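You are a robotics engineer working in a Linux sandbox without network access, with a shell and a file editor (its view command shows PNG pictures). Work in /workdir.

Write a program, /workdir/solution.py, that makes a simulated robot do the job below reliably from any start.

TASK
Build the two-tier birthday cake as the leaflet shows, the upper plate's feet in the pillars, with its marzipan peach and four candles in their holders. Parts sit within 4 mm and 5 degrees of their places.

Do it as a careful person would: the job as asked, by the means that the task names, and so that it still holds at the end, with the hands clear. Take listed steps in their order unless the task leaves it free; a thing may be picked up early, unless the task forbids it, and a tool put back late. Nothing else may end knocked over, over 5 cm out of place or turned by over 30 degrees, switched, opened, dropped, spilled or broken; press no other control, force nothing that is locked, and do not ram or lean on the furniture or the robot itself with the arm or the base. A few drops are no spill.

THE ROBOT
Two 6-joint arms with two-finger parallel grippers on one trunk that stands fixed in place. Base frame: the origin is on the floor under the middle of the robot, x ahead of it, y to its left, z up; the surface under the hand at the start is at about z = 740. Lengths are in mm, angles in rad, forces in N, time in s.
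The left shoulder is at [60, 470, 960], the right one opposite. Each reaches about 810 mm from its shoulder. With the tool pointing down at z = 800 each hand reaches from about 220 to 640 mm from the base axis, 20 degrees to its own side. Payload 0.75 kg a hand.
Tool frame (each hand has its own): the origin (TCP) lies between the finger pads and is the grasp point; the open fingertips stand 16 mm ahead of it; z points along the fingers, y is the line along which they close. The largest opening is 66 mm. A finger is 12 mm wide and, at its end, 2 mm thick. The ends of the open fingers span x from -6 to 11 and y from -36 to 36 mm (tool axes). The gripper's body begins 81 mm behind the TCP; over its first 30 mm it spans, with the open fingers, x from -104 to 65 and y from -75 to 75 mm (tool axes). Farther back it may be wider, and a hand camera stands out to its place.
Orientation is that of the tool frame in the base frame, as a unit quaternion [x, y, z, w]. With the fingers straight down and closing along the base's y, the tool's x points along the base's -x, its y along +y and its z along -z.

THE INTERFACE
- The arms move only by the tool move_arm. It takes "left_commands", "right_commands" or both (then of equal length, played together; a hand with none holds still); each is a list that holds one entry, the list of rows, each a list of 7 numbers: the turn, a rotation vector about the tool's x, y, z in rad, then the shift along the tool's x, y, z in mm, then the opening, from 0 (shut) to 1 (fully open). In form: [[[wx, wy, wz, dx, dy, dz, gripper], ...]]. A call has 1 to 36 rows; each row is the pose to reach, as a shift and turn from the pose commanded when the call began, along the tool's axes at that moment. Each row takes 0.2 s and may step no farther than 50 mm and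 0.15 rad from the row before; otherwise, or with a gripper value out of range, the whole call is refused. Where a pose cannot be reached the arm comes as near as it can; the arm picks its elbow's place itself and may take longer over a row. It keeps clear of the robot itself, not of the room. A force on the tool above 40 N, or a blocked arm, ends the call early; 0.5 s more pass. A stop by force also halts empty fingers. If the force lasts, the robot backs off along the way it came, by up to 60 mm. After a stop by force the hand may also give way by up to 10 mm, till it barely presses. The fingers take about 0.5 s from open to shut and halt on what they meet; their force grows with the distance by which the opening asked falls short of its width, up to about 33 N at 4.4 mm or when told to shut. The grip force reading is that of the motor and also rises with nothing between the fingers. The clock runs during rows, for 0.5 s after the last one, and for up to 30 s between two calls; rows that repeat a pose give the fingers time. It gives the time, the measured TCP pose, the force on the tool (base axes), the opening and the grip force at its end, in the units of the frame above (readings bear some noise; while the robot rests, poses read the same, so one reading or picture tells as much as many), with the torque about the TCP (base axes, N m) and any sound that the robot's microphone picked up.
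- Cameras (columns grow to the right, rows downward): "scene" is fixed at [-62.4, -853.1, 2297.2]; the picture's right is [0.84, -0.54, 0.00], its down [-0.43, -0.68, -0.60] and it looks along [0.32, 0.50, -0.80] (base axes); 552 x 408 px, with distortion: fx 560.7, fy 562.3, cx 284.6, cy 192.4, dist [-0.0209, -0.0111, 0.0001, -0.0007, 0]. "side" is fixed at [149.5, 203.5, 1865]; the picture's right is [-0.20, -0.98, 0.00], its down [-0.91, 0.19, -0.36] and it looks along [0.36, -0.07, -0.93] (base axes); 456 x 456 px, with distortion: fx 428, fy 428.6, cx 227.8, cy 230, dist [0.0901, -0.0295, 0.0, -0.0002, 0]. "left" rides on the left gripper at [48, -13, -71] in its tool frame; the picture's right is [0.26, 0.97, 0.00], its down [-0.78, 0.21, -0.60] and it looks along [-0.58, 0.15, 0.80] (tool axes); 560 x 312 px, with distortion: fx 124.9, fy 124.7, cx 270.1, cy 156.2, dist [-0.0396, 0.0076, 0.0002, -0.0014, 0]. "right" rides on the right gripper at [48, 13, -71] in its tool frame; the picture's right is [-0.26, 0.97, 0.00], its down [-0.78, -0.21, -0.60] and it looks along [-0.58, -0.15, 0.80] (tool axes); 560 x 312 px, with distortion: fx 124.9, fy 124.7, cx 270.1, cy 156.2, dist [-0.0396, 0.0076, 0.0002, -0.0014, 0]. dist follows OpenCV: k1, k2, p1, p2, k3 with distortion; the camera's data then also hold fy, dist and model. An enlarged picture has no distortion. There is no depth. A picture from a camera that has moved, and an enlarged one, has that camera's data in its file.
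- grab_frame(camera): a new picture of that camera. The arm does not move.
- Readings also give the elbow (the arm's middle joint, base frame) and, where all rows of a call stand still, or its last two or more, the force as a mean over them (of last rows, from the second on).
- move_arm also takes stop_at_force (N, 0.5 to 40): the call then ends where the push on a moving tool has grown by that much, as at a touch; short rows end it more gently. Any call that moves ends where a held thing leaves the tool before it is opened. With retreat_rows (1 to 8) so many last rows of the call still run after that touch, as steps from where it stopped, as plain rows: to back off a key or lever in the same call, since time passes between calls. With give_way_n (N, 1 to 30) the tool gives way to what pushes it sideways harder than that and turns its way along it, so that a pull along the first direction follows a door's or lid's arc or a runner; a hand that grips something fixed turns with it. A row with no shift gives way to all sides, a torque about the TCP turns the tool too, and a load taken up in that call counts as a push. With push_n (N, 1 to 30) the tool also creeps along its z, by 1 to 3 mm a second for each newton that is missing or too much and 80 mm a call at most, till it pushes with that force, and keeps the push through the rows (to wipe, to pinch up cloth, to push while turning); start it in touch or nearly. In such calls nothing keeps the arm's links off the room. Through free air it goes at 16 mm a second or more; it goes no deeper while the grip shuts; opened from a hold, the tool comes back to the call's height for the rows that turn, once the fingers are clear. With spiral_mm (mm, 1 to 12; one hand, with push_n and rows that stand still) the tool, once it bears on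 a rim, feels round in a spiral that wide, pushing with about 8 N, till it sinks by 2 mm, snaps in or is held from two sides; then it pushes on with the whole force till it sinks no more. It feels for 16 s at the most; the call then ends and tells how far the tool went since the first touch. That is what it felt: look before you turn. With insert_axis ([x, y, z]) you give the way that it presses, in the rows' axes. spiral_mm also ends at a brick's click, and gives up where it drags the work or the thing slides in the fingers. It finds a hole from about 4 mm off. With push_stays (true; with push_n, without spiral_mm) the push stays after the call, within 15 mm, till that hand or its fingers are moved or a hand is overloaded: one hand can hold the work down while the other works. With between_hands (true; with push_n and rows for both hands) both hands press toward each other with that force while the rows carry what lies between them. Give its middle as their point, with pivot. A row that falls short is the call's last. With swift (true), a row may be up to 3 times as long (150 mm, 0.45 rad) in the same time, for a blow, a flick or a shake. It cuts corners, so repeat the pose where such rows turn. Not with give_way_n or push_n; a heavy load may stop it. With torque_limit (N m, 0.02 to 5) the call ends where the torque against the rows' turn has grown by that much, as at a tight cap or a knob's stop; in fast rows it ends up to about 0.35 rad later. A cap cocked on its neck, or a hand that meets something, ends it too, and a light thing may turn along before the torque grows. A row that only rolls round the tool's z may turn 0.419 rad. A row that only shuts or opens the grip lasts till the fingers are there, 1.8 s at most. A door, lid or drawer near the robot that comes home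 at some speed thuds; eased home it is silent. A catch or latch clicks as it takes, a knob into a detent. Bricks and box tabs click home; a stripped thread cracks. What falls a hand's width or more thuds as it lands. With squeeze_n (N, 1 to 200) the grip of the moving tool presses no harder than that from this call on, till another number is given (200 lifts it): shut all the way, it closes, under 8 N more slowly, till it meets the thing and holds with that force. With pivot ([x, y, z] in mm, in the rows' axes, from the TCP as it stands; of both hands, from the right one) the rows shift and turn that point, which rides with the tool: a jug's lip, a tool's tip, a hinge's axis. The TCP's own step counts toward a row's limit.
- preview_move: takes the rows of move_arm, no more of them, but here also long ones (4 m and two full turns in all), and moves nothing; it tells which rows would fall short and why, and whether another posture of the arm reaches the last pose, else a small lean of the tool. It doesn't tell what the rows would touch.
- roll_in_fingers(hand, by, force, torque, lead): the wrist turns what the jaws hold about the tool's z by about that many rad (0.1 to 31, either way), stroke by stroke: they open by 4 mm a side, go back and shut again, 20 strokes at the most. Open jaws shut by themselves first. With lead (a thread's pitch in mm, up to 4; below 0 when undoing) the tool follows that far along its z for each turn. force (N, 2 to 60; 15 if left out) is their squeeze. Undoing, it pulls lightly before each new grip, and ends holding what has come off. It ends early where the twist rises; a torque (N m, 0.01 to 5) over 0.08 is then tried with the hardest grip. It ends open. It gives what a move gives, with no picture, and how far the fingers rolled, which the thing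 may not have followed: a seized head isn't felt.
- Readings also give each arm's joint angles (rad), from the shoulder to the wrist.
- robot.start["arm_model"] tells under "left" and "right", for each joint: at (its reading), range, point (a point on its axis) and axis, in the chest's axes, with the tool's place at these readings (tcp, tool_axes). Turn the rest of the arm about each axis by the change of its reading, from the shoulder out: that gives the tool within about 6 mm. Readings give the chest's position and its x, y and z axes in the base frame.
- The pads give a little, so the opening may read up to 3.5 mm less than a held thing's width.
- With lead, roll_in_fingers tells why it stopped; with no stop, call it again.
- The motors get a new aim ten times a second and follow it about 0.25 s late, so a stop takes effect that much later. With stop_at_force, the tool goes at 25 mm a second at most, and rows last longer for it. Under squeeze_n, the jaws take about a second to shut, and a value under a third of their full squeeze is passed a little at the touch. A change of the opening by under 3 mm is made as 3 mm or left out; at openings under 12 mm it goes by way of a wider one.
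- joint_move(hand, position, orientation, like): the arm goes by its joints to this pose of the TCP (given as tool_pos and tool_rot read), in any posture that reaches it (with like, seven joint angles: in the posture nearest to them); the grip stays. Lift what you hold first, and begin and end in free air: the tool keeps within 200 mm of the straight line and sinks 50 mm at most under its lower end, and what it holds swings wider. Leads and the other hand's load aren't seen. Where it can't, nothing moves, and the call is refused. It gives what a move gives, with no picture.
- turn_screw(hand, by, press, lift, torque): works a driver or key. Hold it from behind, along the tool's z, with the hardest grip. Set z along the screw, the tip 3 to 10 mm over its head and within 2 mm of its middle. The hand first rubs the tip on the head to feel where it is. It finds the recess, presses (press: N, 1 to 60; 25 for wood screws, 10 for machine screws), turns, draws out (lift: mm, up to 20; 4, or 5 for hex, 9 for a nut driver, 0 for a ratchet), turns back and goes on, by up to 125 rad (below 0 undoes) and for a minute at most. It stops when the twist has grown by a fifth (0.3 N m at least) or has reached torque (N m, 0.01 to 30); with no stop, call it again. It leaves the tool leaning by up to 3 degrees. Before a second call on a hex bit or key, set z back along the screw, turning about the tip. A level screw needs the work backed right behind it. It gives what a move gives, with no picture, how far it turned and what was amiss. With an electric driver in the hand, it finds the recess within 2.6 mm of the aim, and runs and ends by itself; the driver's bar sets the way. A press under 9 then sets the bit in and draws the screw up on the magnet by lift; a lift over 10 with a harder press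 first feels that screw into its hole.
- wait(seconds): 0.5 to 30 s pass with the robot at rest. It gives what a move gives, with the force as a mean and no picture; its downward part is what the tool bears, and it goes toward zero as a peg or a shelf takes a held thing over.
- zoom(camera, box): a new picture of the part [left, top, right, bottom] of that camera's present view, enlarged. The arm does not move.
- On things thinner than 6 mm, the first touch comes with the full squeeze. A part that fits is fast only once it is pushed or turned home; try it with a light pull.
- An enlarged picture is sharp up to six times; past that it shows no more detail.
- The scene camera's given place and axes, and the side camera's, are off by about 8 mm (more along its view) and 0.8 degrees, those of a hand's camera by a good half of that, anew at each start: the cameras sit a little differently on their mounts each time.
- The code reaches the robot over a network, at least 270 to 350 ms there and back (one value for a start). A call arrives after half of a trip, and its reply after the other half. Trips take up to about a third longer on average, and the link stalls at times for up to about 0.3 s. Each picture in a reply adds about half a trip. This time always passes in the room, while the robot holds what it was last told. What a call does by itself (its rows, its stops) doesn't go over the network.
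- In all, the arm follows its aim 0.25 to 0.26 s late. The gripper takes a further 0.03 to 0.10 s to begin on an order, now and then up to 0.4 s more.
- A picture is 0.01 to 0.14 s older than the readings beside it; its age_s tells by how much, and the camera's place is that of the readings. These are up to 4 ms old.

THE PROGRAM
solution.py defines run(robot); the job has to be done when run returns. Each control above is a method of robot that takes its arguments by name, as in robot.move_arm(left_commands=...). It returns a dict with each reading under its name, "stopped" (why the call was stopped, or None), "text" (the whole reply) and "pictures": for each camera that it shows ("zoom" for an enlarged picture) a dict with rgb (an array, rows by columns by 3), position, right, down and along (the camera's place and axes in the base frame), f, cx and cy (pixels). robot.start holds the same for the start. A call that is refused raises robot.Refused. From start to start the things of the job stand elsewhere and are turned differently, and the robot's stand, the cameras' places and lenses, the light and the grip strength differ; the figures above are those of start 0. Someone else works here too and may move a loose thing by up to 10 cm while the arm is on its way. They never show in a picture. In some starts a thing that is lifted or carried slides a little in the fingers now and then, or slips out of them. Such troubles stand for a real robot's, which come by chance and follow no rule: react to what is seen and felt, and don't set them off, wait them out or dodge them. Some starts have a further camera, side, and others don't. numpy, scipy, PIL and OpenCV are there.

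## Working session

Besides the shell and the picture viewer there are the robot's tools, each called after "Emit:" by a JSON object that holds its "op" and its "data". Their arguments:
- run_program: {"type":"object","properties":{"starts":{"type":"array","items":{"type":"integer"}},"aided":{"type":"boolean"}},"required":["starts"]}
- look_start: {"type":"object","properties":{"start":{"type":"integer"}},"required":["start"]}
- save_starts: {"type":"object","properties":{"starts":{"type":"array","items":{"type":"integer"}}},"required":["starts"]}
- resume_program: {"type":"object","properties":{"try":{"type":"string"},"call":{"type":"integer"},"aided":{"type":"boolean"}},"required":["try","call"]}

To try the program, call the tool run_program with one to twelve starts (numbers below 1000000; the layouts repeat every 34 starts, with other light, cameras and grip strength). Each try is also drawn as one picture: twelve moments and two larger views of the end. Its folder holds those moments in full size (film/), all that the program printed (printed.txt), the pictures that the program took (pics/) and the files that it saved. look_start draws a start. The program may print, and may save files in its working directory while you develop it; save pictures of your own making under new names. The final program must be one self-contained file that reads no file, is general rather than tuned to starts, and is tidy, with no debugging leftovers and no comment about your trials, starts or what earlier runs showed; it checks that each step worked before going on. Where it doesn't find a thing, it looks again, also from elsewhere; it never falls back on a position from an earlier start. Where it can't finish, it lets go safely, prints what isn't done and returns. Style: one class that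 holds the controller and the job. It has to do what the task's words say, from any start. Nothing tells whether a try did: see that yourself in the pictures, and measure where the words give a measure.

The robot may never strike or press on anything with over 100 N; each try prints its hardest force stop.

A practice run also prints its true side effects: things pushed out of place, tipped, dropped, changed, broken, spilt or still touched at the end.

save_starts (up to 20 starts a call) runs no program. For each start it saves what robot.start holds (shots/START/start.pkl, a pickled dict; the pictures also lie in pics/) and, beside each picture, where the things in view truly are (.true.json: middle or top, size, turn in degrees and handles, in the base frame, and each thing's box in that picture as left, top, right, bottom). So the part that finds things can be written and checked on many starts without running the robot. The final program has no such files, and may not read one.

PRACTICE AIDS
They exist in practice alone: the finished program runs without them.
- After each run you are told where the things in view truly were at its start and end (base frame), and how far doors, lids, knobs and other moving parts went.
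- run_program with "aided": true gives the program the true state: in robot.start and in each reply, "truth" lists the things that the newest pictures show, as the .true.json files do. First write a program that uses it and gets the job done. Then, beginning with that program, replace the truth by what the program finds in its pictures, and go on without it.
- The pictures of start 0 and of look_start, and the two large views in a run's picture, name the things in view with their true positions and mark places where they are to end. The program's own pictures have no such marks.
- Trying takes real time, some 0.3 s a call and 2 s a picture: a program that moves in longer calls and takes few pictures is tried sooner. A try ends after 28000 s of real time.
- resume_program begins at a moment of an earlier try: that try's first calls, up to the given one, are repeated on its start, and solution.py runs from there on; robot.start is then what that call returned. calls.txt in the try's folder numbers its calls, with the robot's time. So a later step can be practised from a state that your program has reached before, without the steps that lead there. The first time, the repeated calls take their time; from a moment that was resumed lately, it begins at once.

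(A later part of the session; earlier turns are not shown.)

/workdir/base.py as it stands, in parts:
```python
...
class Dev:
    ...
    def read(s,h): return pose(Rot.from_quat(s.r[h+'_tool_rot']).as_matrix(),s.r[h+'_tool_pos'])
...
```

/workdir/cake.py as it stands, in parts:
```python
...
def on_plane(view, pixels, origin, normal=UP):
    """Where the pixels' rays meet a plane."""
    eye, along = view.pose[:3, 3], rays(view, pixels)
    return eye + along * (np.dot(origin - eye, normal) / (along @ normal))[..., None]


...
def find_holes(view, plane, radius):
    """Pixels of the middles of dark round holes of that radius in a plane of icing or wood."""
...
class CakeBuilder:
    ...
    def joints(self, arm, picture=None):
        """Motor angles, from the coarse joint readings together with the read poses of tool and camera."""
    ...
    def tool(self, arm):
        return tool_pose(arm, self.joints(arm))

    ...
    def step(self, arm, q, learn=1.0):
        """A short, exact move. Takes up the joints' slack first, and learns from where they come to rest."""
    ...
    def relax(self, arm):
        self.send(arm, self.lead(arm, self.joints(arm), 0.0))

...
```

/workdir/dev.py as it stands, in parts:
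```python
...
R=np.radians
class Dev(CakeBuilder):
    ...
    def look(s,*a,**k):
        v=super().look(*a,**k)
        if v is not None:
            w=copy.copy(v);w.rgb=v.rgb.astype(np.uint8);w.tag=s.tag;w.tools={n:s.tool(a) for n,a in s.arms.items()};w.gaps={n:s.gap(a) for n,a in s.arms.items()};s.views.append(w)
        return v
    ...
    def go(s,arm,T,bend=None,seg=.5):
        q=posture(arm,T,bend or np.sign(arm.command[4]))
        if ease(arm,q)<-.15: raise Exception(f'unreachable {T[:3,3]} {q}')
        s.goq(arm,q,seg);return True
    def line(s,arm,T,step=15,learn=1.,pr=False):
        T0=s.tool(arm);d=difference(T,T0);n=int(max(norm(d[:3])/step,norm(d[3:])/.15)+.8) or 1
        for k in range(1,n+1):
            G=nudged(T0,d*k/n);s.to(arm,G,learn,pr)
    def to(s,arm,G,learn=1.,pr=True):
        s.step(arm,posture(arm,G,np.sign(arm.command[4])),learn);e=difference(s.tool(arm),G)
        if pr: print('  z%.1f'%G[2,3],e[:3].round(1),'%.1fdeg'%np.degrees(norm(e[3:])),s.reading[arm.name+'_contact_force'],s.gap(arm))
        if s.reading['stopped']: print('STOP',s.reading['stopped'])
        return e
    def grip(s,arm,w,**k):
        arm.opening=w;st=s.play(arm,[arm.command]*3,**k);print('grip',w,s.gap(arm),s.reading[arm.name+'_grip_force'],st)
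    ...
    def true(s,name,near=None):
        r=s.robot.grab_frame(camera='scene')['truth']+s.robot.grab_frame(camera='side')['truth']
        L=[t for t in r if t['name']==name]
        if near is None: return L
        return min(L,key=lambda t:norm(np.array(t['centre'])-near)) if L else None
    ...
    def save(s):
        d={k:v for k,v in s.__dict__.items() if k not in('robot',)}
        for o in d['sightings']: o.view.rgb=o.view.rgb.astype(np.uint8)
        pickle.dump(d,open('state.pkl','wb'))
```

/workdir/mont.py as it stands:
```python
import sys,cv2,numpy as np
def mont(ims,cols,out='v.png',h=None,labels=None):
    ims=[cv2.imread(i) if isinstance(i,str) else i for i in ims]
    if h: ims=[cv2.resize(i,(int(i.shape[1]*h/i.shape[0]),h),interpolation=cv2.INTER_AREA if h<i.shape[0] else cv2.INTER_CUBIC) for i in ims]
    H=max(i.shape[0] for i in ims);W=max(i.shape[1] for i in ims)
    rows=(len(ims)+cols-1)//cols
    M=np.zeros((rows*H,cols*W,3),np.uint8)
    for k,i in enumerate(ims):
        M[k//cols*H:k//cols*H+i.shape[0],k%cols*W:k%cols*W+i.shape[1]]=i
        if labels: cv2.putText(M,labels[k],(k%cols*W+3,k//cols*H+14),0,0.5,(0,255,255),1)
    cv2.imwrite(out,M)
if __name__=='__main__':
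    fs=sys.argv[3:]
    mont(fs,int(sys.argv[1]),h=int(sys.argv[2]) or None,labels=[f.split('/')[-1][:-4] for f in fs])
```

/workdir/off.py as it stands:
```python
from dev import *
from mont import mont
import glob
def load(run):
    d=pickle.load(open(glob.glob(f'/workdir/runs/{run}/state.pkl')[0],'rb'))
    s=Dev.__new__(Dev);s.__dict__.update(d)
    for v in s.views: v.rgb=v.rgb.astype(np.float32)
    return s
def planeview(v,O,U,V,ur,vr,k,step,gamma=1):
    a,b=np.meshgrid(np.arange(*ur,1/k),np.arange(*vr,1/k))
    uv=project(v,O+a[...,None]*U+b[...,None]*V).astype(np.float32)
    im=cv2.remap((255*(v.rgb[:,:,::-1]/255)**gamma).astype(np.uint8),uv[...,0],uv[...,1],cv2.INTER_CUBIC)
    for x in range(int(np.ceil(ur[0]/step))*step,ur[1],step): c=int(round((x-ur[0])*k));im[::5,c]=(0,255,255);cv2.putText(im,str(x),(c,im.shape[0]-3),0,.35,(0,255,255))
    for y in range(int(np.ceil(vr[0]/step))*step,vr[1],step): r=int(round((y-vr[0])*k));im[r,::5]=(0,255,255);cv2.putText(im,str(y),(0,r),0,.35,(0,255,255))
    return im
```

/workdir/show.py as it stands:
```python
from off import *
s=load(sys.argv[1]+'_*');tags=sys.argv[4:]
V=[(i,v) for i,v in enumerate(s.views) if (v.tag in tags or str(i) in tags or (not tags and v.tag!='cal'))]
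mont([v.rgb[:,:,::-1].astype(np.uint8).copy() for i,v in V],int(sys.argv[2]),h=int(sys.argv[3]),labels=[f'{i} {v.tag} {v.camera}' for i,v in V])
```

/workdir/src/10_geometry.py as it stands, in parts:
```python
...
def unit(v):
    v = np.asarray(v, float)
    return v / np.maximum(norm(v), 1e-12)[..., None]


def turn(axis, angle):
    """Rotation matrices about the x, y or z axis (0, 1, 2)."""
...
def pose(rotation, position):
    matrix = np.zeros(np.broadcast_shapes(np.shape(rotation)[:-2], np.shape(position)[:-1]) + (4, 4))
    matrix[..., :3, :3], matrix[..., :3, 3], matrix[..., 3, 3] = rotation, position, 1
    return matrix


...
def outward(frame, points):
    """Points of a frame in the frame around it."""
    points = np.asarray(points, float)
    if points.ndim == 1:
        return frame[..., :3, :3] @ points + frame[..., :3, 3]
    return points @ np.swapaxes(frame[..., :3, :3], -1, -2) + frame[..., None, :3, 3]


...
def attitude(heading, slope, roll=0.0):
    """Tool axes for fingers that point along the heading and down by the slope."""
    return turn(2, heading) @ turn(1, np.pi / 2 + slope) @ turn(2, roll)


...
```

View /workdir/v.png

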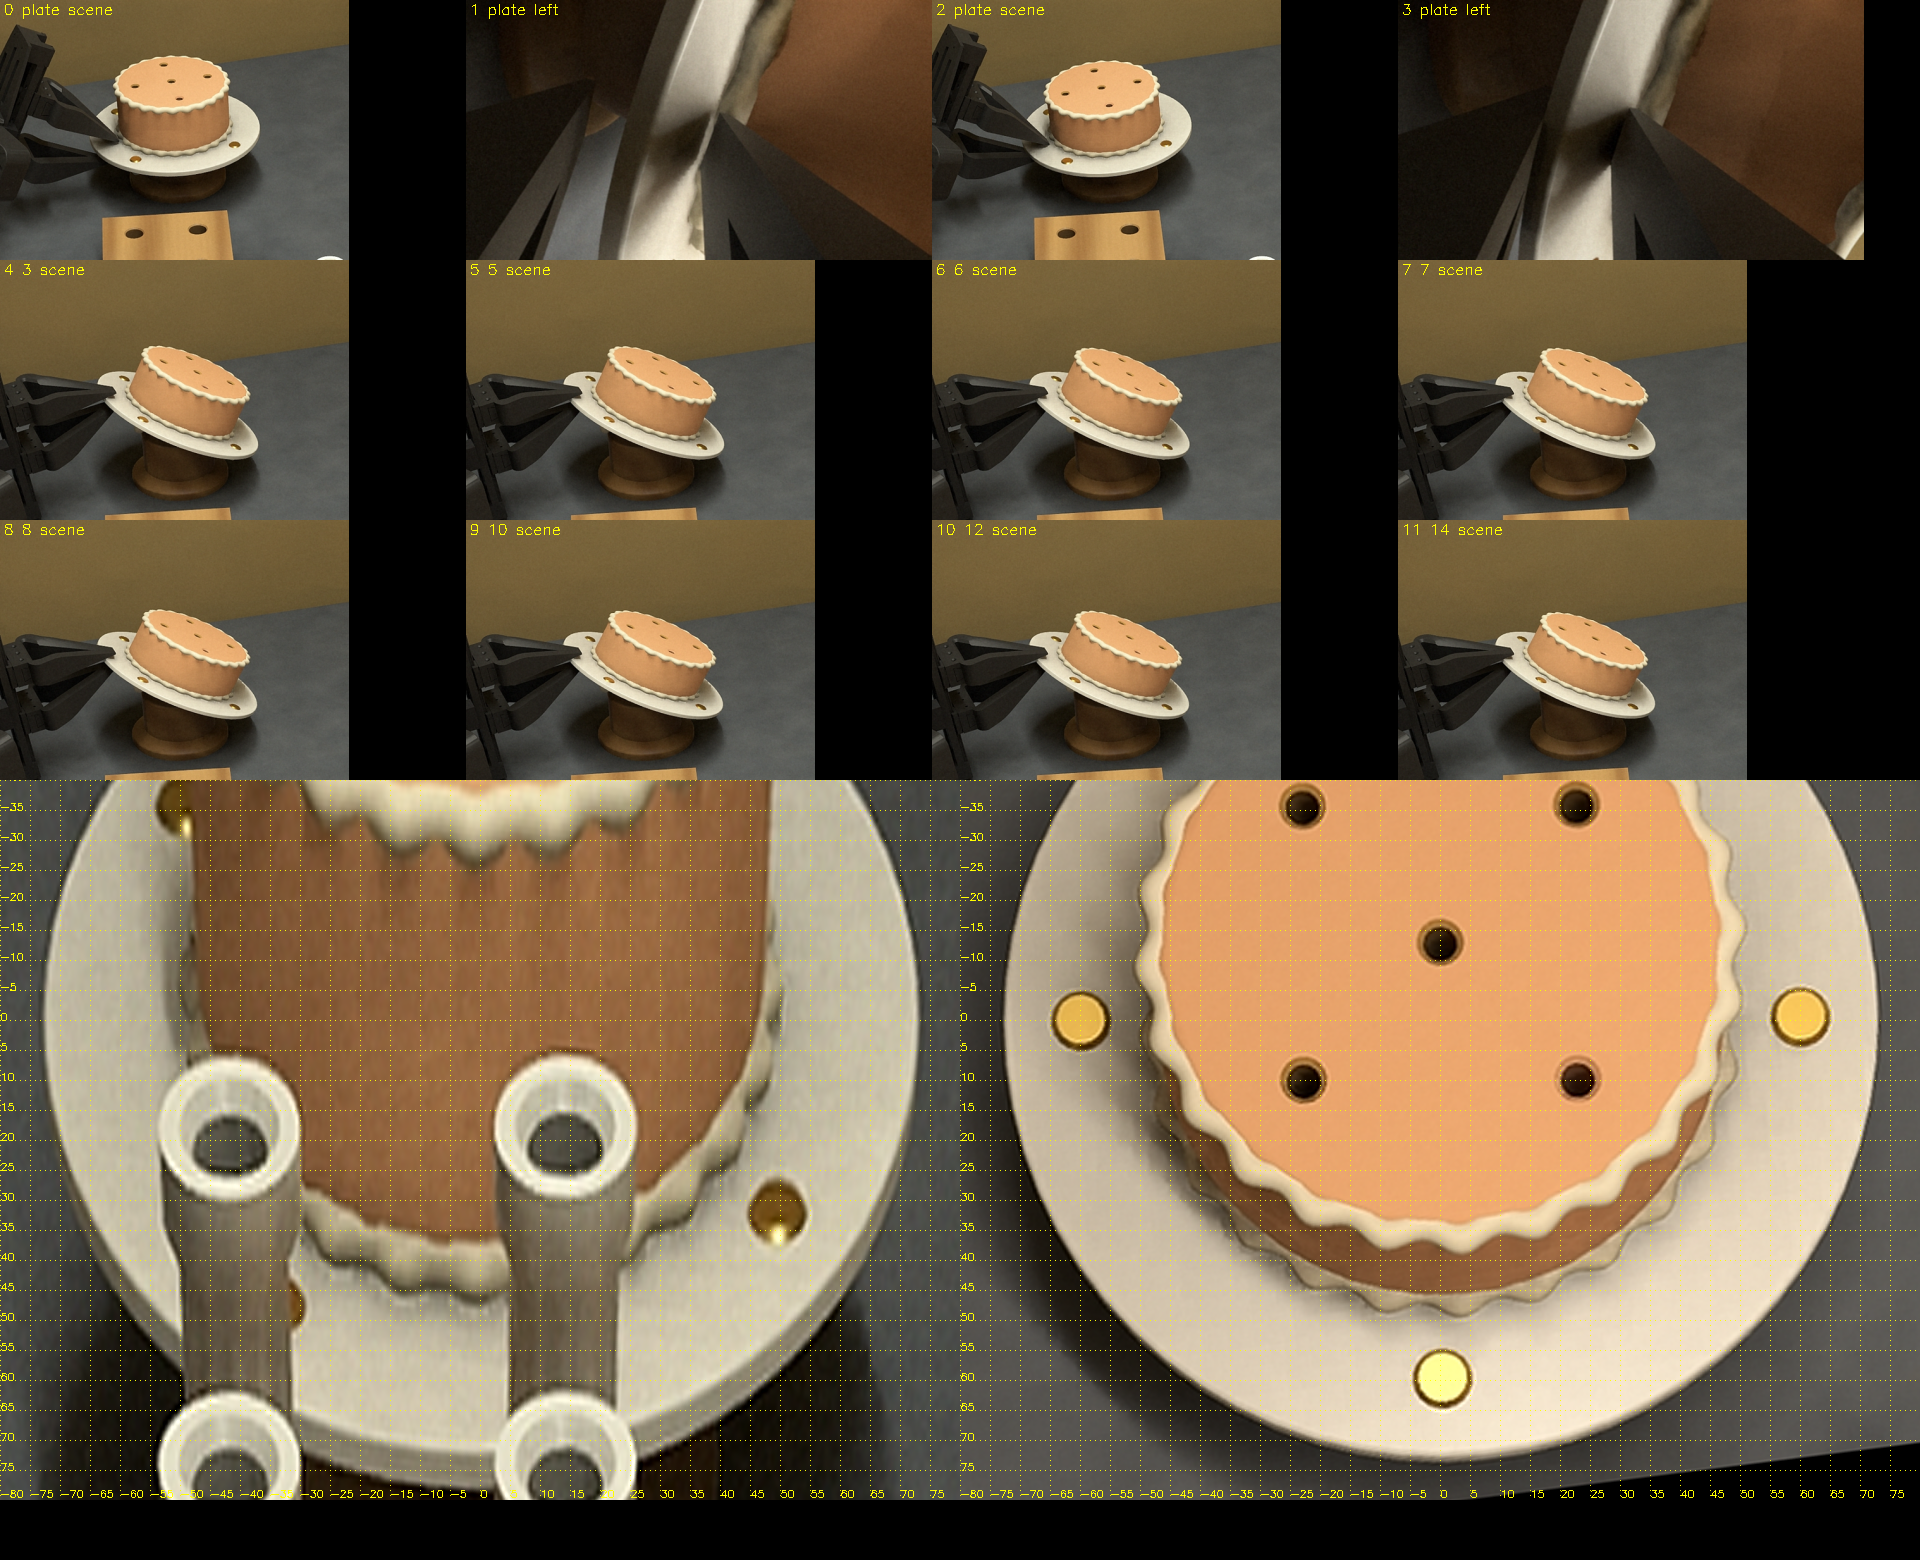

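```bash
cd /workdir; cat > solution.py <<'E'
import sys,os; sys.path.insert(0,'/workdir')
from dev import *
def run(robot):
    s=Dev(robot,'016_start13');a=s.L;a.opening=30
    try:
        s.relax(a)
        C=s.places['small cake'][:3,3].copy();C[2]=784;h=R(5);F=pose(turn(2,h),C);s.F=F
        def at(r,al,sl,g,up=0):
            B=F@pose(np.eye(3),[28,0,0])@pose(turn(1,R(al)),[0,0,0])@pose(np.eye(3),[-28,0,0])
            A=attitude(h,R(sl),R(90));return pose(A,outward(B,[-r,0,4+up])-A@[3.3,g/2,15.3])
        s.tag='plate';P=outward(F,[-50,0,4])
        def tr(): t=s.true('small cake',C);print(t['centre'],t['tilt'],s.reading['left_grip_force'])
        s.to(a,at(68,0,27,17,2),1,0);s.grip(a,17);s.to(a,at(58,0,27,17,1.5),1,0);s.to(a,at(49,0,27,17,1.5))
        for al,sl,up in ((3,23,4),(6,19,7),(9,15,10),(11,12,12)): s.to(a,at(49,al,sl,17,up))
        tr();s.look('left',outward(s.tool(a),[3,0,10]),15);s.look('scene',C,60)
        s.to(a,at(48,13.5,12,17,13));s.relax(a);s.grip(a,5);tr();s.look('left',outward(s.tool(a),[3,0,10]),15);s.look('scene',C,60)
        P=outward(s.tool(a),[3.3,0,15])
        def at2(z,sl): A=attitude(h,R(sl),R(90));return pose(A,P+[0,0,z]-A@[3.3,0,15])
        for z,sl in ((6,8),(12,4),(18,0),(25,-4),(40,-6),(60,-6)): s.to(a,at2(z,sl));print(s.reading['left_grip_force'])
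        tr();s.look('left',outward(s.tool(a),[3,0,10]),15);s.look('scene',C+[0,0,80],60)
        s.go(a,at2(150,-6),seg=.15);L=np.array([580,26.6,940]);A=attitude(0,R(-6),R(90));s.go(a,pose(A,L-A@[3.3,0,63]),seg=.15);s.relax(a);tr()
        q=s.joints(a);f=[]
        for k in (1,-1,1,-1): s.step(a,q+k*.015,0);f.append(robot.wait(seconds=.5)['left_contact_force'])
        print(f,np.mean(f,0));s.relax(a);tr();s.look('scene',L,60);s.look('left',outward(s.tool(a),[3,0,10]),15);robot.wait(seconds=.5)
    finally: s.save()
E
```

```text
(no output)
```

Emit:
{"op": "resume_program", "data": {"try": "017_start13", "call": 312, "aided": true}}

```text
start 13: the program ran to its end; ended at 547 s after 68 calls; force stops 0; side effects: pc upper broken; pc upper is still touched; picture: runs/020_start13/film.png
truly, at the start (base frame, mm): cake pillar middle [533.0, 293.0, 803.0], turned -102.0 degrees; cake pillar middle [523.0, 244.0, 803.0], turned -102.0 degrees; cake pillar middle [582.0, 282.0, 803.0], turned -102.0 degrees; cake pillar middle [572.0, 233.0, 803.0], turned -102.0 degrees; small cake middle [599.0, 428.0, 804.0], turned -91.0 degrees; candle holder middle [643.0, -231.0, 748.0], turned 145.0 degrees; birthday candle middle [569.0, -138.0, 776.0], turned -92.0 degrees; candle holder middle [527.0, -414.0, 748.0], turned 98.0 degrees; birthday candle middle [567.0, -183.0, 776.0], turned -92.0 degrees; candle holder middle [562.0, -422.0, 748.0], turned 116.0 degrees; birthday candle middle [565.0, -228.0, 776.0], turned -92.0 degrees; candle holder middle [457.0, -389.0, 748.0], turned 93.0 degrees; birthday candle middle [564.0, -273.0, 776.0], turned -92.0 degrees; marzipan peach middle [386.0, -246.0, 749.0], turned 137.0 degrees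; large cake middle [579.0, 30.0, 781.0], turned -90.0 degrees; pillar block middle [552.0, 263.0, 760.0], turned -102.0 degrees
truly, at the end (base frame, mm): cake pillar middle [622.0, -14.0, 815.0], turned -97.0 degrees; cake pillar middle [623.0, 72.0, 815.0], turned -95.0 degrees; cake pillar middle [539.0, 72.0, 815.0], turned -97.0 degrees; cake pillar middle [537.0, -13.0, 815.0], turned -90.0 degrees; small cake middle [606.0, 44.0, 959.0], turned -95.0 degrees; candle holder middle [643.0, -231.0, 748.0], turned 145.0 degrees; birthday candle middle [569.0, -138.0, 776.0], turned -92.0 degrees; candle holder middle [527.0, -414.0, 748.0], turned 98.0 degrees; birthday candle middle [567.0, -183.0, 776.0], turned -92.0 degrees; candle holder middle [562.0, -422.0, 748.0], turned 116.0 degrees; birthday candle middle [565.0, -228.0, 776.0], turned -92.0 degrees; candle holder middle [457.0, -389.0, 748.0], turned 93.0 degrees; birthday candle middle [564.0, -273.0, 776.0], turned -92.0 degrees; marzipan peach middle [386.0, -246.0, 749.0], turned 137.0 degrees; large cake middle [580.0, 29.0, 781.0], turned -91.0 degrees; pillar block middle [552.0, 262.0, 760.0], turned -101.0 degrees
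grip 17 17.3 0.1 None
  z788.9 [-0.6 -0.3 -1.9] 0.2deg [-9.6, 1.0, 8.1] 17.3
  z794.2 [-0.3 -1.2 -1. ] 0.5deg [6.2, 0.4, 3.4] 17.3
  z799.9 [-0.9  0.6 -1.5] 0.4deg [5.3, 0.7, 4.0] 17.3
  z805.6 [ 0.6 -0.1  0.3] 0.2deg [-7.0, 2.1, 8.6] 17.3
  z809.3 [ 0.2 -1.4  0.6] 0.3deg [-8.7, 4.3, 9.0] 17.3
[609.0, 429.0, 808.0] 11 0.1
  z813.1 [ 0.4 -0.5  1.1] 0.2deg [-4.6, 0.9, -9.4] 17.3
grip 5 5.4 1.1 None
[616.0, 430.0, 810.0] 20 1.1
  z820.7 [-0.7  1.4 -1.2] 0.2deg [-5.5, 3.0, 7.9] 6.4
3.9
  z825.6 [-0.9  0.1 -3.2] 0.8deg [0.3, -0.7, -2.1] 7.0
STOP stopped (left hand): the held thing left the tool; the commanded pose is now the measured one
3.2
  z830.6 [-0.3 -0.7 -0.9] 0.3deg [-6.2, 3.3, 7.9] 5.4
15.1
  z836.5 [-0.9  0.8 -0.8] 0.2deg [-6.5, 0.1, 8.0] 5.1
15.2
  z851.0 [-0.9 -1.3 -1.6] 0.6deg [8.3, -3.7, -15.2] 5.1
14.7
  z871.0 [ 0.  -0.2 -1.4] 0.1deg [6.9, -2.4, -15.7] 5.1
15.3
[618.0, 430.0, 878.0] 10 15.3
[597.0, 33.0, 940.0] 11 14.9
[[0.8, 0.2, 2.3], [-0.9, 0.3, -9.7], [1.0, -1.0, 0.3], [-1.0, 0.6, -8.4]] [-0.02  0.02 -3.88]
[606.0, 43.0, 960.0] 9 14.9
```

```bash
cd /workdir; python3 show.py 020 4 240; tail -1 runs/020*/calls.txt
```

```text
380 546.6 s wait
```

View /workdir/v.png

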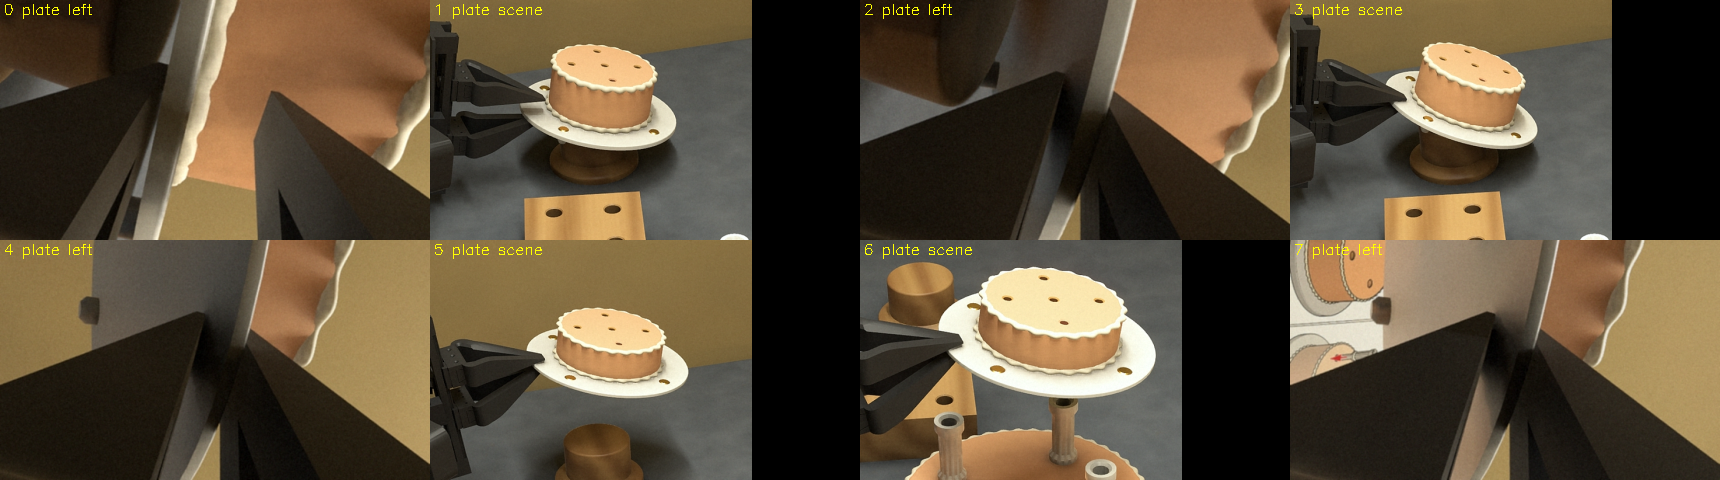

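```bash
cd /workdir
cat > solution.py <<'E'
import sys,os; sys.path.insert(0,'/workdir')
from dev import *
def run(robot):
    s=Dev(robot,'016_start13');a=s.L;a.opening=30
    try:
        s.relax(a)
        C=s.places['small cake'][:3,3].copy();C[2]=788;h=R(5);d=attitude(h,0)[:,2];P=C-54*d
        def at(P,h,sl,g): A=attitude(h,R(sl),R(90));return pose(A,P-A@[3.3,g/2,15.3])
        def top():
            v=s.look('scene',C+[0,0,20],60);p=find_holes(v,s.places['small cake'],3.9)
            return len(p),on_plane(v,p.mean(0),C,unit((C-v.pose[:3,3])*[1,1,0]))[2].round(1)
        s.to(a,at(P-16*d+[0,0,2],h,26,12),1,0);s.grip(a,18,squeeze_n=3);s.to(a,at(P-7*d+[0,0,1],h,26,12),1,0);s.to(a,at(P,h,26,12));s.relax(a)
        print(top())
        for f in (2,4,5,6,7,8,9,10):
            s.tag=str(f);s.grip(a,0,squeeze_n=f);x=top();s.grip(a,18);print(f,x,top())
        s.to(a,at(P-30*d,h,26,12),1,0);robot.wait(seconds=3);print(top())
    finally: s.save()
E
```

```text
(no output)
```

Emit:
{"op": "resume_program", "data": {"try": "017_start13", "call": 312, "aided": true}}

```text
start 13: the program ran to its end; ended at 533 s after 45 calls; force stops 0; side effects: pc upper broken; picture: runs/021_start13/film.png
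truly, at the start (base frame, mm): cake pillar middle [533.0, 293.0, 803.0], turned -102.0 degrees; cake pillar middle [523.0, 244.0, 803.0], turned -102.0 degrees; cake pillar middle [582.0, 282.0, 803.0], turned -102.0 degrees; cake pillar middle [572.0, 233.0, 803.0], turned -102.0 degrees; small cake middle [599.0, 428.0, 804.0], turned -91.0 degrees; candle holder middle [643.0, -231.0, 748.0], turned 145.0 degrees; birthday candle middle [569.0, -138.0, 776.0], turned -92.0 degrees; candle holder middle [527.0, -414.0, 748.0], turned 98.0 degrees; birthday candle middle [567.0, -183.0, 776.0], turned -92.0 degrees; candle holder middle [562.0, -422.0, 748.0], turned 116.0 degrees; birthday candle middle [565.0, -228.0, 776.0], turned -92.0 degrees; candle holder middle [457.0, -389.0, 748.0], turned 93.0 degrees; birthday candle middle [564.0, -273.0, 776.0], turned -92.0 degrees; marzipan peach middle [386.0, -246.0, 749.0], turned 137.0 degrees; large cake middle [579.0, 30.0, 781.0], turned -90.0 degrees; pillar block middle [552.0, 263.0, 760.0], turned -102.0 degrees
truly, at the end (base frame, mm): cake pillar middle [622.0, -14.0, 815.0], turned -97.0 degrees; cake pillar middle [623.0, 72.0, 815.0], turned -95.0 degrees; cake pillar middle [539.0, 72.0, 815.0], turned -97.0 degrees; cake pillar middle [537.0, -13.0, 815.0], turned -90.0 degrees; small cake middle [602.0, 428.0, 805.0], turned -91.0 degrees; candle holder middle [643.0, -231.0, 748.0], turned 145.0 degrees; birthday candle middle [569.0, -138.0, 776.0], turned -92.0 degrees; candle holder middle [527.0, -414.0, 748.0], turned 98.0 degrees; birthday candle middle [567.0, -183.0, 776.0], turned -92.0 degrees; candle holder middle [562.0, -422.0, 748.0], turned 116.0 degrees; birthday candle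 middle [565.0, -228.0, 776.0], turned -92.0 degrees; candle holder middle [457.0, -389.0, 748.0], turned 93.0 degrees; birthday candle middle [564.0, -273.0, 776.0], turned -92.0 degrees; marzipan peach middle [386.0, -246.0, 749.0], turned 137.0 degrees; wooden riser middle [599.0, 428.0, 763.0], turned -91.0 degrees; pillar block middle [552.0, 262.0, 760.0], turned -101.0 degrees
grip 18 17.3 0.1 None
  z789.3 [-0.3 -0.8 -0.7] 0.5deg [-9.4, 0.7, 6.7] 17.3
(5, np.float64(832.7))
grip 0 9.3 9.2 None
grip 18 18.2 0.2 None
2 (5, np.float64(825.4)) (5, np.float64(832.7))
grip 0 9.6 4.8 None
grip 18 17.9 0.1 None
4 (5, np.float64(832.6)) (5, np.float64(832.8))
grip 0 8.6 10.3 None
grip 18 18.6 0.1 None
5 (5, np.float64(824.4)) (5, np.float64(832.8))
grip 0 8.3 12.3 None
grip 18 18.2 0.1 None
6 (5, np.float64(822.8)) (5, np.float64(832.2))
grip 0 8.3 7.7 None
grip 18 18.2 0.0 None
7 (5, np.float64(824.2)) (4, np.float64(836.3))
grip 0 8.3 8.5 None
grip 18 18.2 0.0 None
8 (5, np.float64(823.5)) (4, np.float64(836.3))
grip 0 8.3 7.9 None
grip 18 17.9 0.1 None
9 (5, np.float64(824.0)) (4, np.float64(836.3))
grip 0 7.4 13.0 None
grip 18 18.2 0.0 None
10 (5, np.float64(820.8)) (5, np.float64(828.4))
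(5, np.float64(828.4))
```

```bash
cd /workdir
python3 - <<'E'
from off import *
s=load('006_start13');ims=[]
for i in (39,33):
    v=s.views[i];T=v.tools['right']
    ims.append(planeview(v,T[:3,3],T[:3,2],T[:3,1 if i==39 else 0],(-160,30),(-120,90),4,10,.5))
mont(ims,2,out='v1.png')
E
cat > solution.py <<'E'
import sys,os; sys.path.insert(0,'/workdir')
from dev import *
def run(robot):
    s=Dev(robot,'016_start13');a=s.L;a.opening=30
    try:
        s.relax(a)
        C=s.places['small cake'][:3,3].copy();C[2]=784;h=R(5);d=attitude(h,0)[:,2]
        def at(r,z,sl,g): A=attitude(h,R(sl),R(90));return pose(A,C-r*d+[0,0,z]-A@[3.3,-g/2,15.3])
        def tr(): t=s.true('small cake',C);print(t['centre'],t['tilt'],t['yaw'],s.reading['left_grip_force'])
        def pic(): s.look('scene',outward(s.tool(a),[0,0,0]),80)
        s.tag='p';s.line(a,at(85,-5,20,30),20);s.grip(a,66,squeeze_n=5)
        for r in (85,70,55,42): s.to(a,at(r,-7,9,66),1,0)
        s.to(a,at(33,-7,9,66));tr();pic()
        s.to(a,at(33,1,9,66));tr();s.to(a,at(41,1,9,66),1,0);s.to(a,at(49,1,9,66));tr();s.to(a,at(49,-8,9,66),1,0);tr()
        s.to(a,at(40,-8,9,66),1,0);s.to(a,at(31,-8,9,66));tr();pic();s.to(a,at(31,-3,7,66));s.relax(a);s.grip(a,52);tr();pic()
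        for z,sl in ((8,4),(12,1),(17,-2),(24,-4),(40,-5),(60,-5)): s.to(a,at(31,z,sl,52));print(s.reading['left_grip_force'])
        tr();pic();s.look('left')
        s.go(a,at(31,150,-5,52),seg=.12);L=np.array([580,26.6,925]);A=attitude(R(5),R(-3),R(90));s.go(a,pose(A,L-A@[3.3,-26,31]),seg=.12);s.relax(a);tr();pic();s.look('left');robot.wait(seconds=.5)
    finally: s.save()
E
```

```text
(no output)
```

Emit:
{"op": "resume_program", "data": {"try": "017_start13", "call": 312, "aided": true}}

```text
start 13: the program ran to its end; ended at 552 s after 76 calls; force stops 0; side effects: none; picture: runs/022_start13/film.png
truly, at the start (base frame, mm): cake pillar middle [533.0, 293.0, 803.0], turned -102.0 degrees; cake pillar middle [523.0, 244.0, 803.0], turned -102.0 degrees; cake pillar middle [582.0, 282.0, 803.0], turned -102.0 degrees; cake pillar middle [572.0, 233.0, 803.0], turned -102.0 degrees; small cake middle [599.0, 428.0, 804.0], turned -91.0 degrees; candle holder middle [643.0, -231.0, 748.0], turned 145.0 degrees; birthday candle middle [569.0, -138.0, 776.0], turned -92.0 degrees; candle holder middle [527.0, -414.0, 748.0], turned 98.0 degrees; birthday candle middle [567.0, -183.0, 776.0], turned -92.0 degrees; candle holder middle [562.0, -422.0, 748.0], turned 116.0 degrees; birthday candle middle [565.0, -228.0, 776.0], turned -92.0 degrees; candle holder middle [457.0, -389.0, 748.0], turned 93.0 degrees; birthday candle middle [564.0, -273.0, 776.0], turned -92.0 degrees; marzipan peach middle [386.0, -246.0, 749.0], turned 137.0 degrees; large cake middle [579.0, 30.0, 781.0], turned -90.0 degrees; pillar block middle [552.0, 263.0, 760.0], turned -102.0 degrees
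truly, at the end (base frame, mm): cake pillar middle [622.0, -14.0, 815.0], turned -97.0 degrees; cake pillar middle [623.0, 72.0, 815.0], turned -95.0 degrees; cake pillar middle [539.0, 72.0, 815.0], turned -97.0 degrees; cake pillar middle [537.0, -13.0, 815.0], turned -90.0 degrees; small cake middle [672.0, 442.0, 786.0], turned -86.0 degrees; candle holder middle [643.0, -231.0, 748.0], turned 145.0 degrees; birthday candle middle [569.0, -138.0, 776.0], turned -92.0 degrees; candle holder middle [527.0, -414.0, 748.0], turned 98.0 degrees; birthday candle middle [567.0, -183.0, 776.0], turned -92.0 degrees; candle holder middle [562.0, -422.0, 748.0], turned 116.0 degrees; birthday candle middle [565.0, -228.0, 776.0], turned -92.0 degrees; candle holder middle [457.0, -389.0, 748.0], turned 93.0 degrees; birthday candle middle [564.0, -273.0, 776.0], turned -92.0 degrees; marzipan peach middle [386.0, -246.0, 749.0], turned 137.0 degrees; large cake middle [580.0, 29.0, 781.0], turned -91.0 degrees; pillar block middle [552.0, 262.0, 760.0], turned -101.0 degrees
grip 66 65.9 0.1 None
  z812.0 [-0.7 -0.3 -0.4] 0.2deg [-9.6, 1.5, 7.6] 65.9
[599.0, 428.0, 804.0] 0 -91.0 0.1
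  z820.0 [-0.3  1.3 -1.4] 0.4deg [8.0, -3.0, -13.7] 65.9
[600.0, 428.0, 805.0] 1 -91.0 0.0
  z820.0 [-0.4  0.9 -0.2] 0.2deg [8.7, -2.2, -12.8] 65.9
[590.0, 427.0, 806.0] 2 -90.0 0.0
[590.0, 427.0, 805.0] 0 -89.0 0.2
  z811.0 [-0.6 -0.1 -0.4] 0.2deg [-8.7, 1.1, 7.6] 65.9
[590.0, 427.0, 805.0] 0 -89.0 0.1
  z815.6 [ 0.6 -1.6  0.1] 0.4deg [5.6, -1.2, 4.1] 65.9
grip 52 52.2 0.8 None
[592.0, 427.0, 807.0] 4 -89.0 0.8
  z819.0 [-0.4  1.6 -1.7] 0.4deg [7.6, -0.8, 2.9] 52.2
1.2
  z822.3 [ 0.3  0.1 -0.2] 0.3deg [-7.5, 1.8, 9.2] 52.2
0.7
  z826.5 [-0.3 -0.4 -0.9] 0.1deg [-4.4, 2.9, 6.4] 51.5
1.0
  z832.9 [-0.1  0.4 -0.2] 0.2deg [8.7, -3.6, -14.1] 51.8
0.4
  z848.6 [0.5 0.2 0.4] 0.1deg [6.8, 0.1, -12.7] 51.5
0.1
  z868.6 [0.5 0.1 0.5] 0.1deg [7.6, -1.2, -12.2] 51.5
0.0
[672.0, 442.0, 786.0] 23 -86.0 0.0
[672.0, 442.0, 786.0] 23 -86.0 0.2
```

```bash
cd /workdir; python3 show.py 022 4 230; tail -1 runs/022*/calls.txt; python3 -c "
import cv2,numpy as np
a,b=cv2.imread('v.png'),cv2.imread('v1.png');b=cv2.resize(b,(a.shape[1],b.shape[0]*a.shape[1]//b.shape[1]));cv2.imwrite('v.png',np.vstack([a,b]))"
```

```text
388 551.8 s wait
```

View /workdir/v.png

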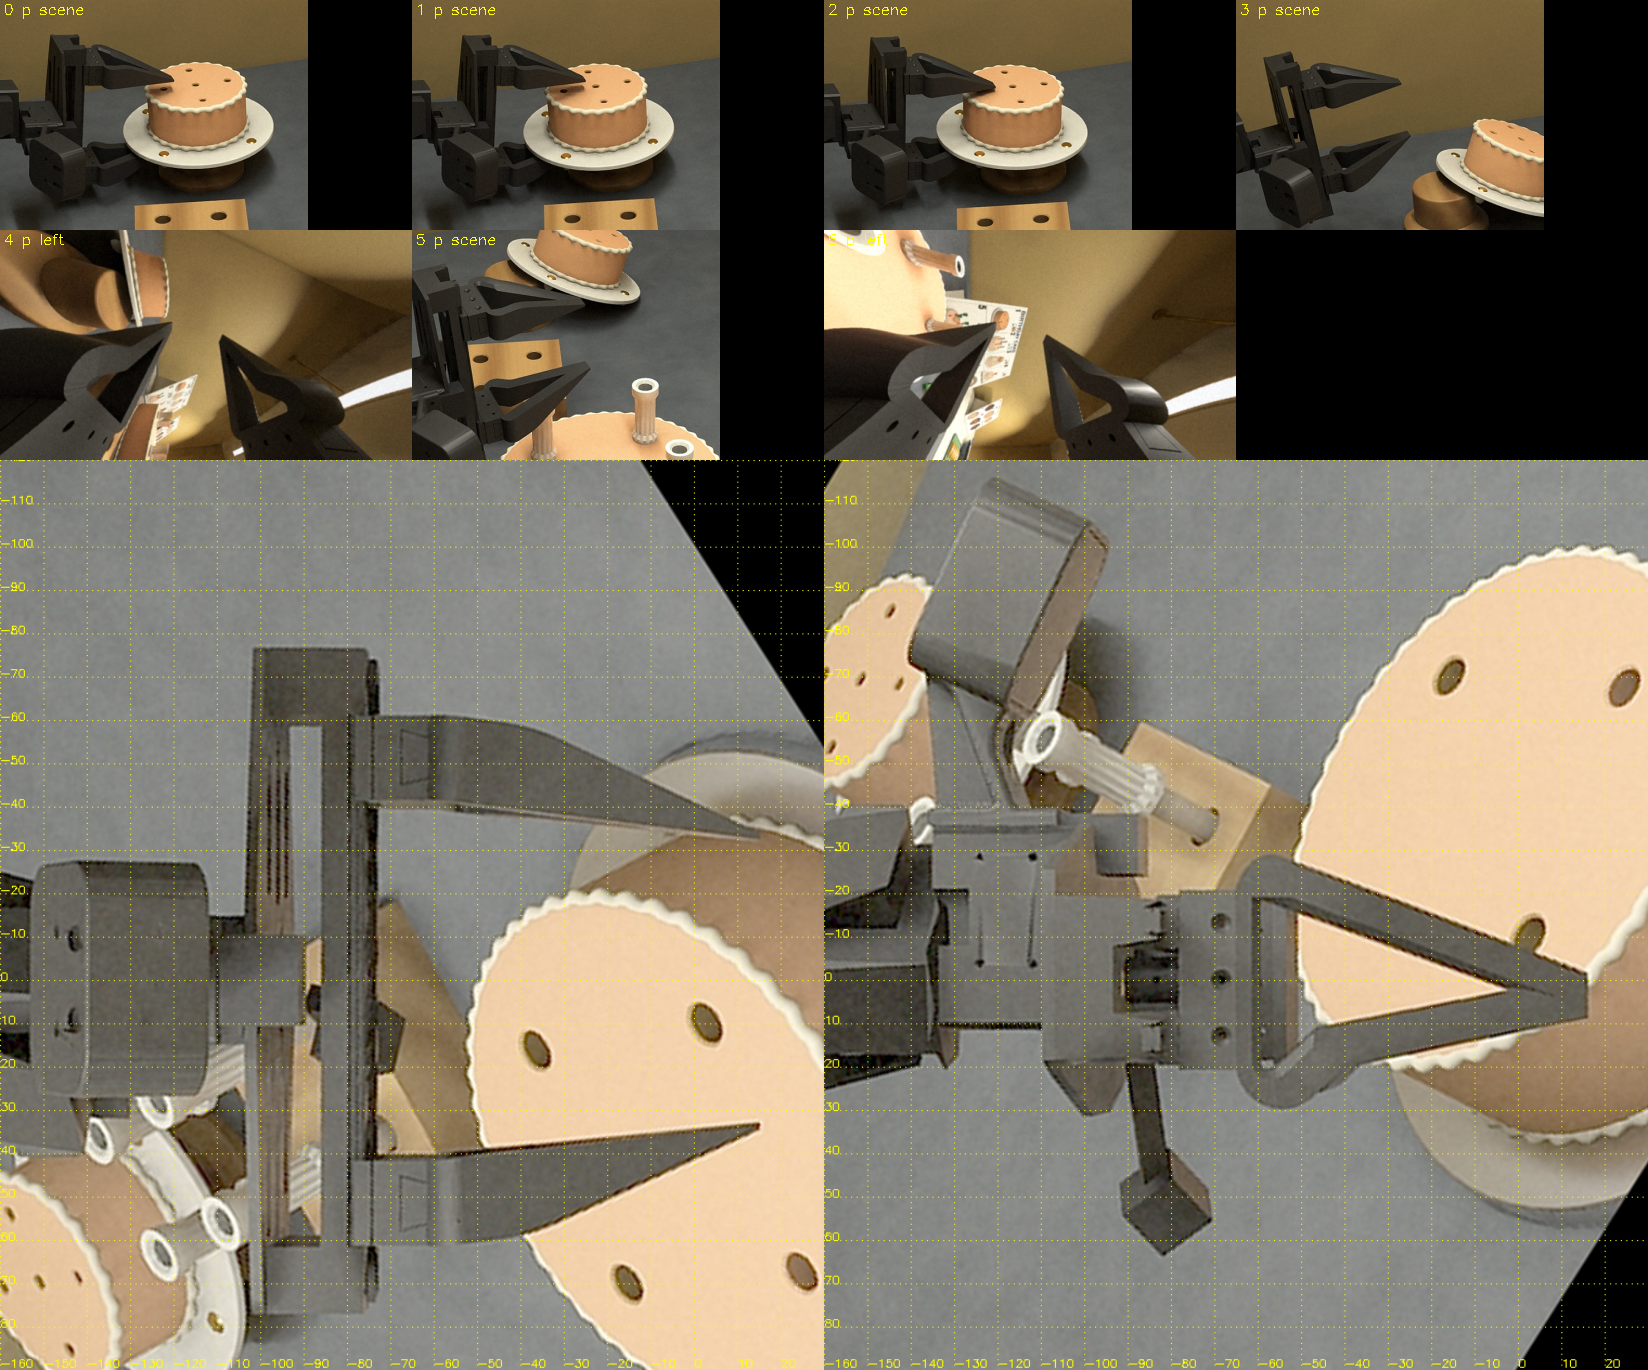

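```bash
cd /workdir; python3 - <<'E'
t=open('solution.py').read()
a=t.index("        s.to(a,at(33,-7,9,66));tr()");b=t.index("    finally")
t=t[:a]+'''        for k in range(2):
            s.to(a,at(40,-8,9,66),1,0);s.to(a,at(32,-8,9,66),1,0)
            for r,z in ((33,1),(34,4),(39,4),(44,4),(44,-8)): s.to(a,at(r,z,9,66),1,0)
            tr()
        for r in (36,31,29,27): s.to(a,at(r,-7,9,66))
        print(s.true('wooden riser'))
        tr();pic();s.to(a,at(29,-4,7,66));s.relax(a);s.grip(a,55);s.to(a,at(29,-1,5,55));s.relax(a);s.grip(a,50);tr();pic()
        for z,sl in ((8,3),(12,1),(17,-1),(24,-3),(40,-3),(60,-3)): s.to(a,at(29,z,sl,50));print(s.reading['left_grip_force'])
        tr();pic();s.look('left')
        s.go(a,at(29,150,-3,50),seg=.12);L=np.array([580,26.6,925]);A=attitude(R(5),R(-3),R(90));s.go(a,pose(A,L-A@[3.3,-25,27]),seg=.12);s.relax(a);tr();pic();s.look('left');robot.wait(seconds=.5)
'''+t[b:]
open('solution.py','w').write(t)
E
```

```text
(no output)
```

Emit:
{"op": "resume_program", "data": {"try": "017_start13", "call": 312, "aided": true}}

```text
start 13: the program ran to its end; ended at 566 s after 87 calls; force stops 0; side effects: none; picture: runs/023_start13/film.png
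truly, at the start (base frame, mm): cake pillar middle [533.0, 293.0, 803.0], turned -102.0 degrees; cake pillar middle [523.0, 244.0, 803.0], turned -102.0 degrees; cake pillar middle [582.0, 282.0, 803.0], turned -102.0 degrees; cake pillar middle [572.0, 233.0, 803.0], turned -102.0 degrees; small cake middle [599.0, 428.0, 804.0], turned -91.0 degrees; candle holder middle [643.0, -231.0, 748.0], turned 145.0 degrees; birthday candle middle [569.0, -138.0, 776.0], turned -92.0 degrees; candle holder middle [527.0, -414.0, 748.0], turned 98.0 degrees; birthday candle middle [567.0, -183.0, 776.0], turned -92.0 degrees; candle holder middle [562.0, -422.0, 748.0], turned 116.0 degrees; birthday candle middle [565.0, -228.0, 776.0], turned -92.0 degrees; candle holder middle [457.0, -389.0, 748.0], turned 93.0 degrees; birthday candle middle [564.0, -273.0, 776.0], turned -92.0 degrees; marzipan peach middle [386.0, -246.0, 749.0], turned 137.0 degrees; large cake middle [579.0, 30.0, 781.0], turned -90.0 degrees; pillar block middle [552.0, 263.0, 760.0], turned -102.0 degrees
truly, at the end (base frame, mm): cake pillar middle [622.0, -14.0, 815.0], turned -97.0 degrees; cake pillar middle [623.0, 72.0, 815.0], turned -95.0 degrees; cake pillar middle [539.0, 72.0, 815.0], turned -97.0 degrees; cake pillar middle [537.0, -13.0, 815.0], turned -90.0 degrees; small cake middle [685.0, 429.0, 785.0], turned -96.0 degrees; candle holder middle [643.0, -231.0, 748.0], turned 145.0 degrees; birthday candle middle [569.0, -138.0, 776.0], turned -92.0 degrees; candle holder middle [527.0, -414.0, 748.0], turned 98.0 degrees; birthday candle middle [567.0, -183.0, 776.0], turned -92.0 degrees; candle holder middle [562.0, -422.0, 748.0], turned 116.0 degrees; birthday candle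 middle [565.0, -228.0, 776.0], turned -92.0 degrees; candle holder middle [457.0, -389.0, 748.0], turned 93.0 degrees; birthday candle middle [564.0, -273.0, 776.0], turned -92.0 degrees; marzipan peach middle [386.0, -246.0, 749.0], turned 137.0 degrees; large cake middle [580.0, 29.0, 781.0], turned -91.0 degrees; pillar block middle [552.0, 262.0, 760.0], turned -101.0 degrees
grip 66 65.9 0.1 None
[597.0, 428.0, 805.0] 0 -90.0 0.1
[594.0, 427.0, 805.0] 0 -90.0 0.2
  z812.0 [-0.  -0.9 -0. ] 0.2deg [-9.4, 2.0, 7.7] 65.9
  z812.0 [-0.6 -1.  -1.1] 0.3deg [-9.8, 1.7, 7.0] 65.9
  z812.0 [-0.6 -0.4 -1.1] 0.4deg [-10.7, 0.6, 8.1] 65.9
  z812.0 [ 0.2  0.3 -0.3] 0.1deg [-9.4, -0.1, 7.0] 65.9
[{'name': 'wooden riser', 'centre': [603.0, 429.0, 763.0], 'size': [84.0, 84.0, 45.0], 'yaw': -92.0, 'tilt': 0, 'foot_top_z': [740.0, 785.0]}, {'name': 'wooden riser', 'centre': [603.0, 429.0, 763.0], 'size': [84.0, 84.0, 45.0], 'yaw': -93.0, 'tilt': 0, 'foot_top_z': [740.0, 785.0]}]
[597.0, 428.0, 805.0] 0 -91.0 0.0
  z814.6 [ 0.4 -0.   1.4] 0.1deg [6.3, -0.4, 2.9] 65.9
grip 55 55.0 0.6 None
  z811.7 [-0.1 -1.  -0.4] 0.4deg [-7.1, 3.9, 9.4] 55.0
grip 50 49.3 0.7 None
[599.0, 428.0, 806.0] 3 -90.0 0.7
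  z817.8 [ 0.6 -0.1  1.1] 0.3deg [7.3, -2.9, -7.0] 49.3
1.1
  z821.3 [-0.2 -0.3 -1.7] 0.6deg [4.1, 1.0, 5.4] 49.6
1.1
  z825.7 [-0.9 -1.6 -2.2] 0.6deg [-7.0, 0.4, 7.3] 50.2
1.8
  z832.2 [-0.   0.9  0.9] 0.4deg [-3.4, 1.7, -7.3] 49.3
0.5
  z848.2 [0.6 0.  2.1] 0.3deg [7.6, -0.7, -13.5] 49.0
0.1
  z868.2 [ 0.  -0.5  1. ] 0.4deg [7.2, -2.6, -12.1] 49.0
0.1
[685.0, 429.0, 785.0] 22 -96.0 0.1
[685.0, 429.0, 785.0] 22 -96.0 0.0
```

```bash
cd /workdir; python3 show.py 023 3 260; tail -1 runs/023*/calls.txt
```

```text
399 565.9 s wait
```

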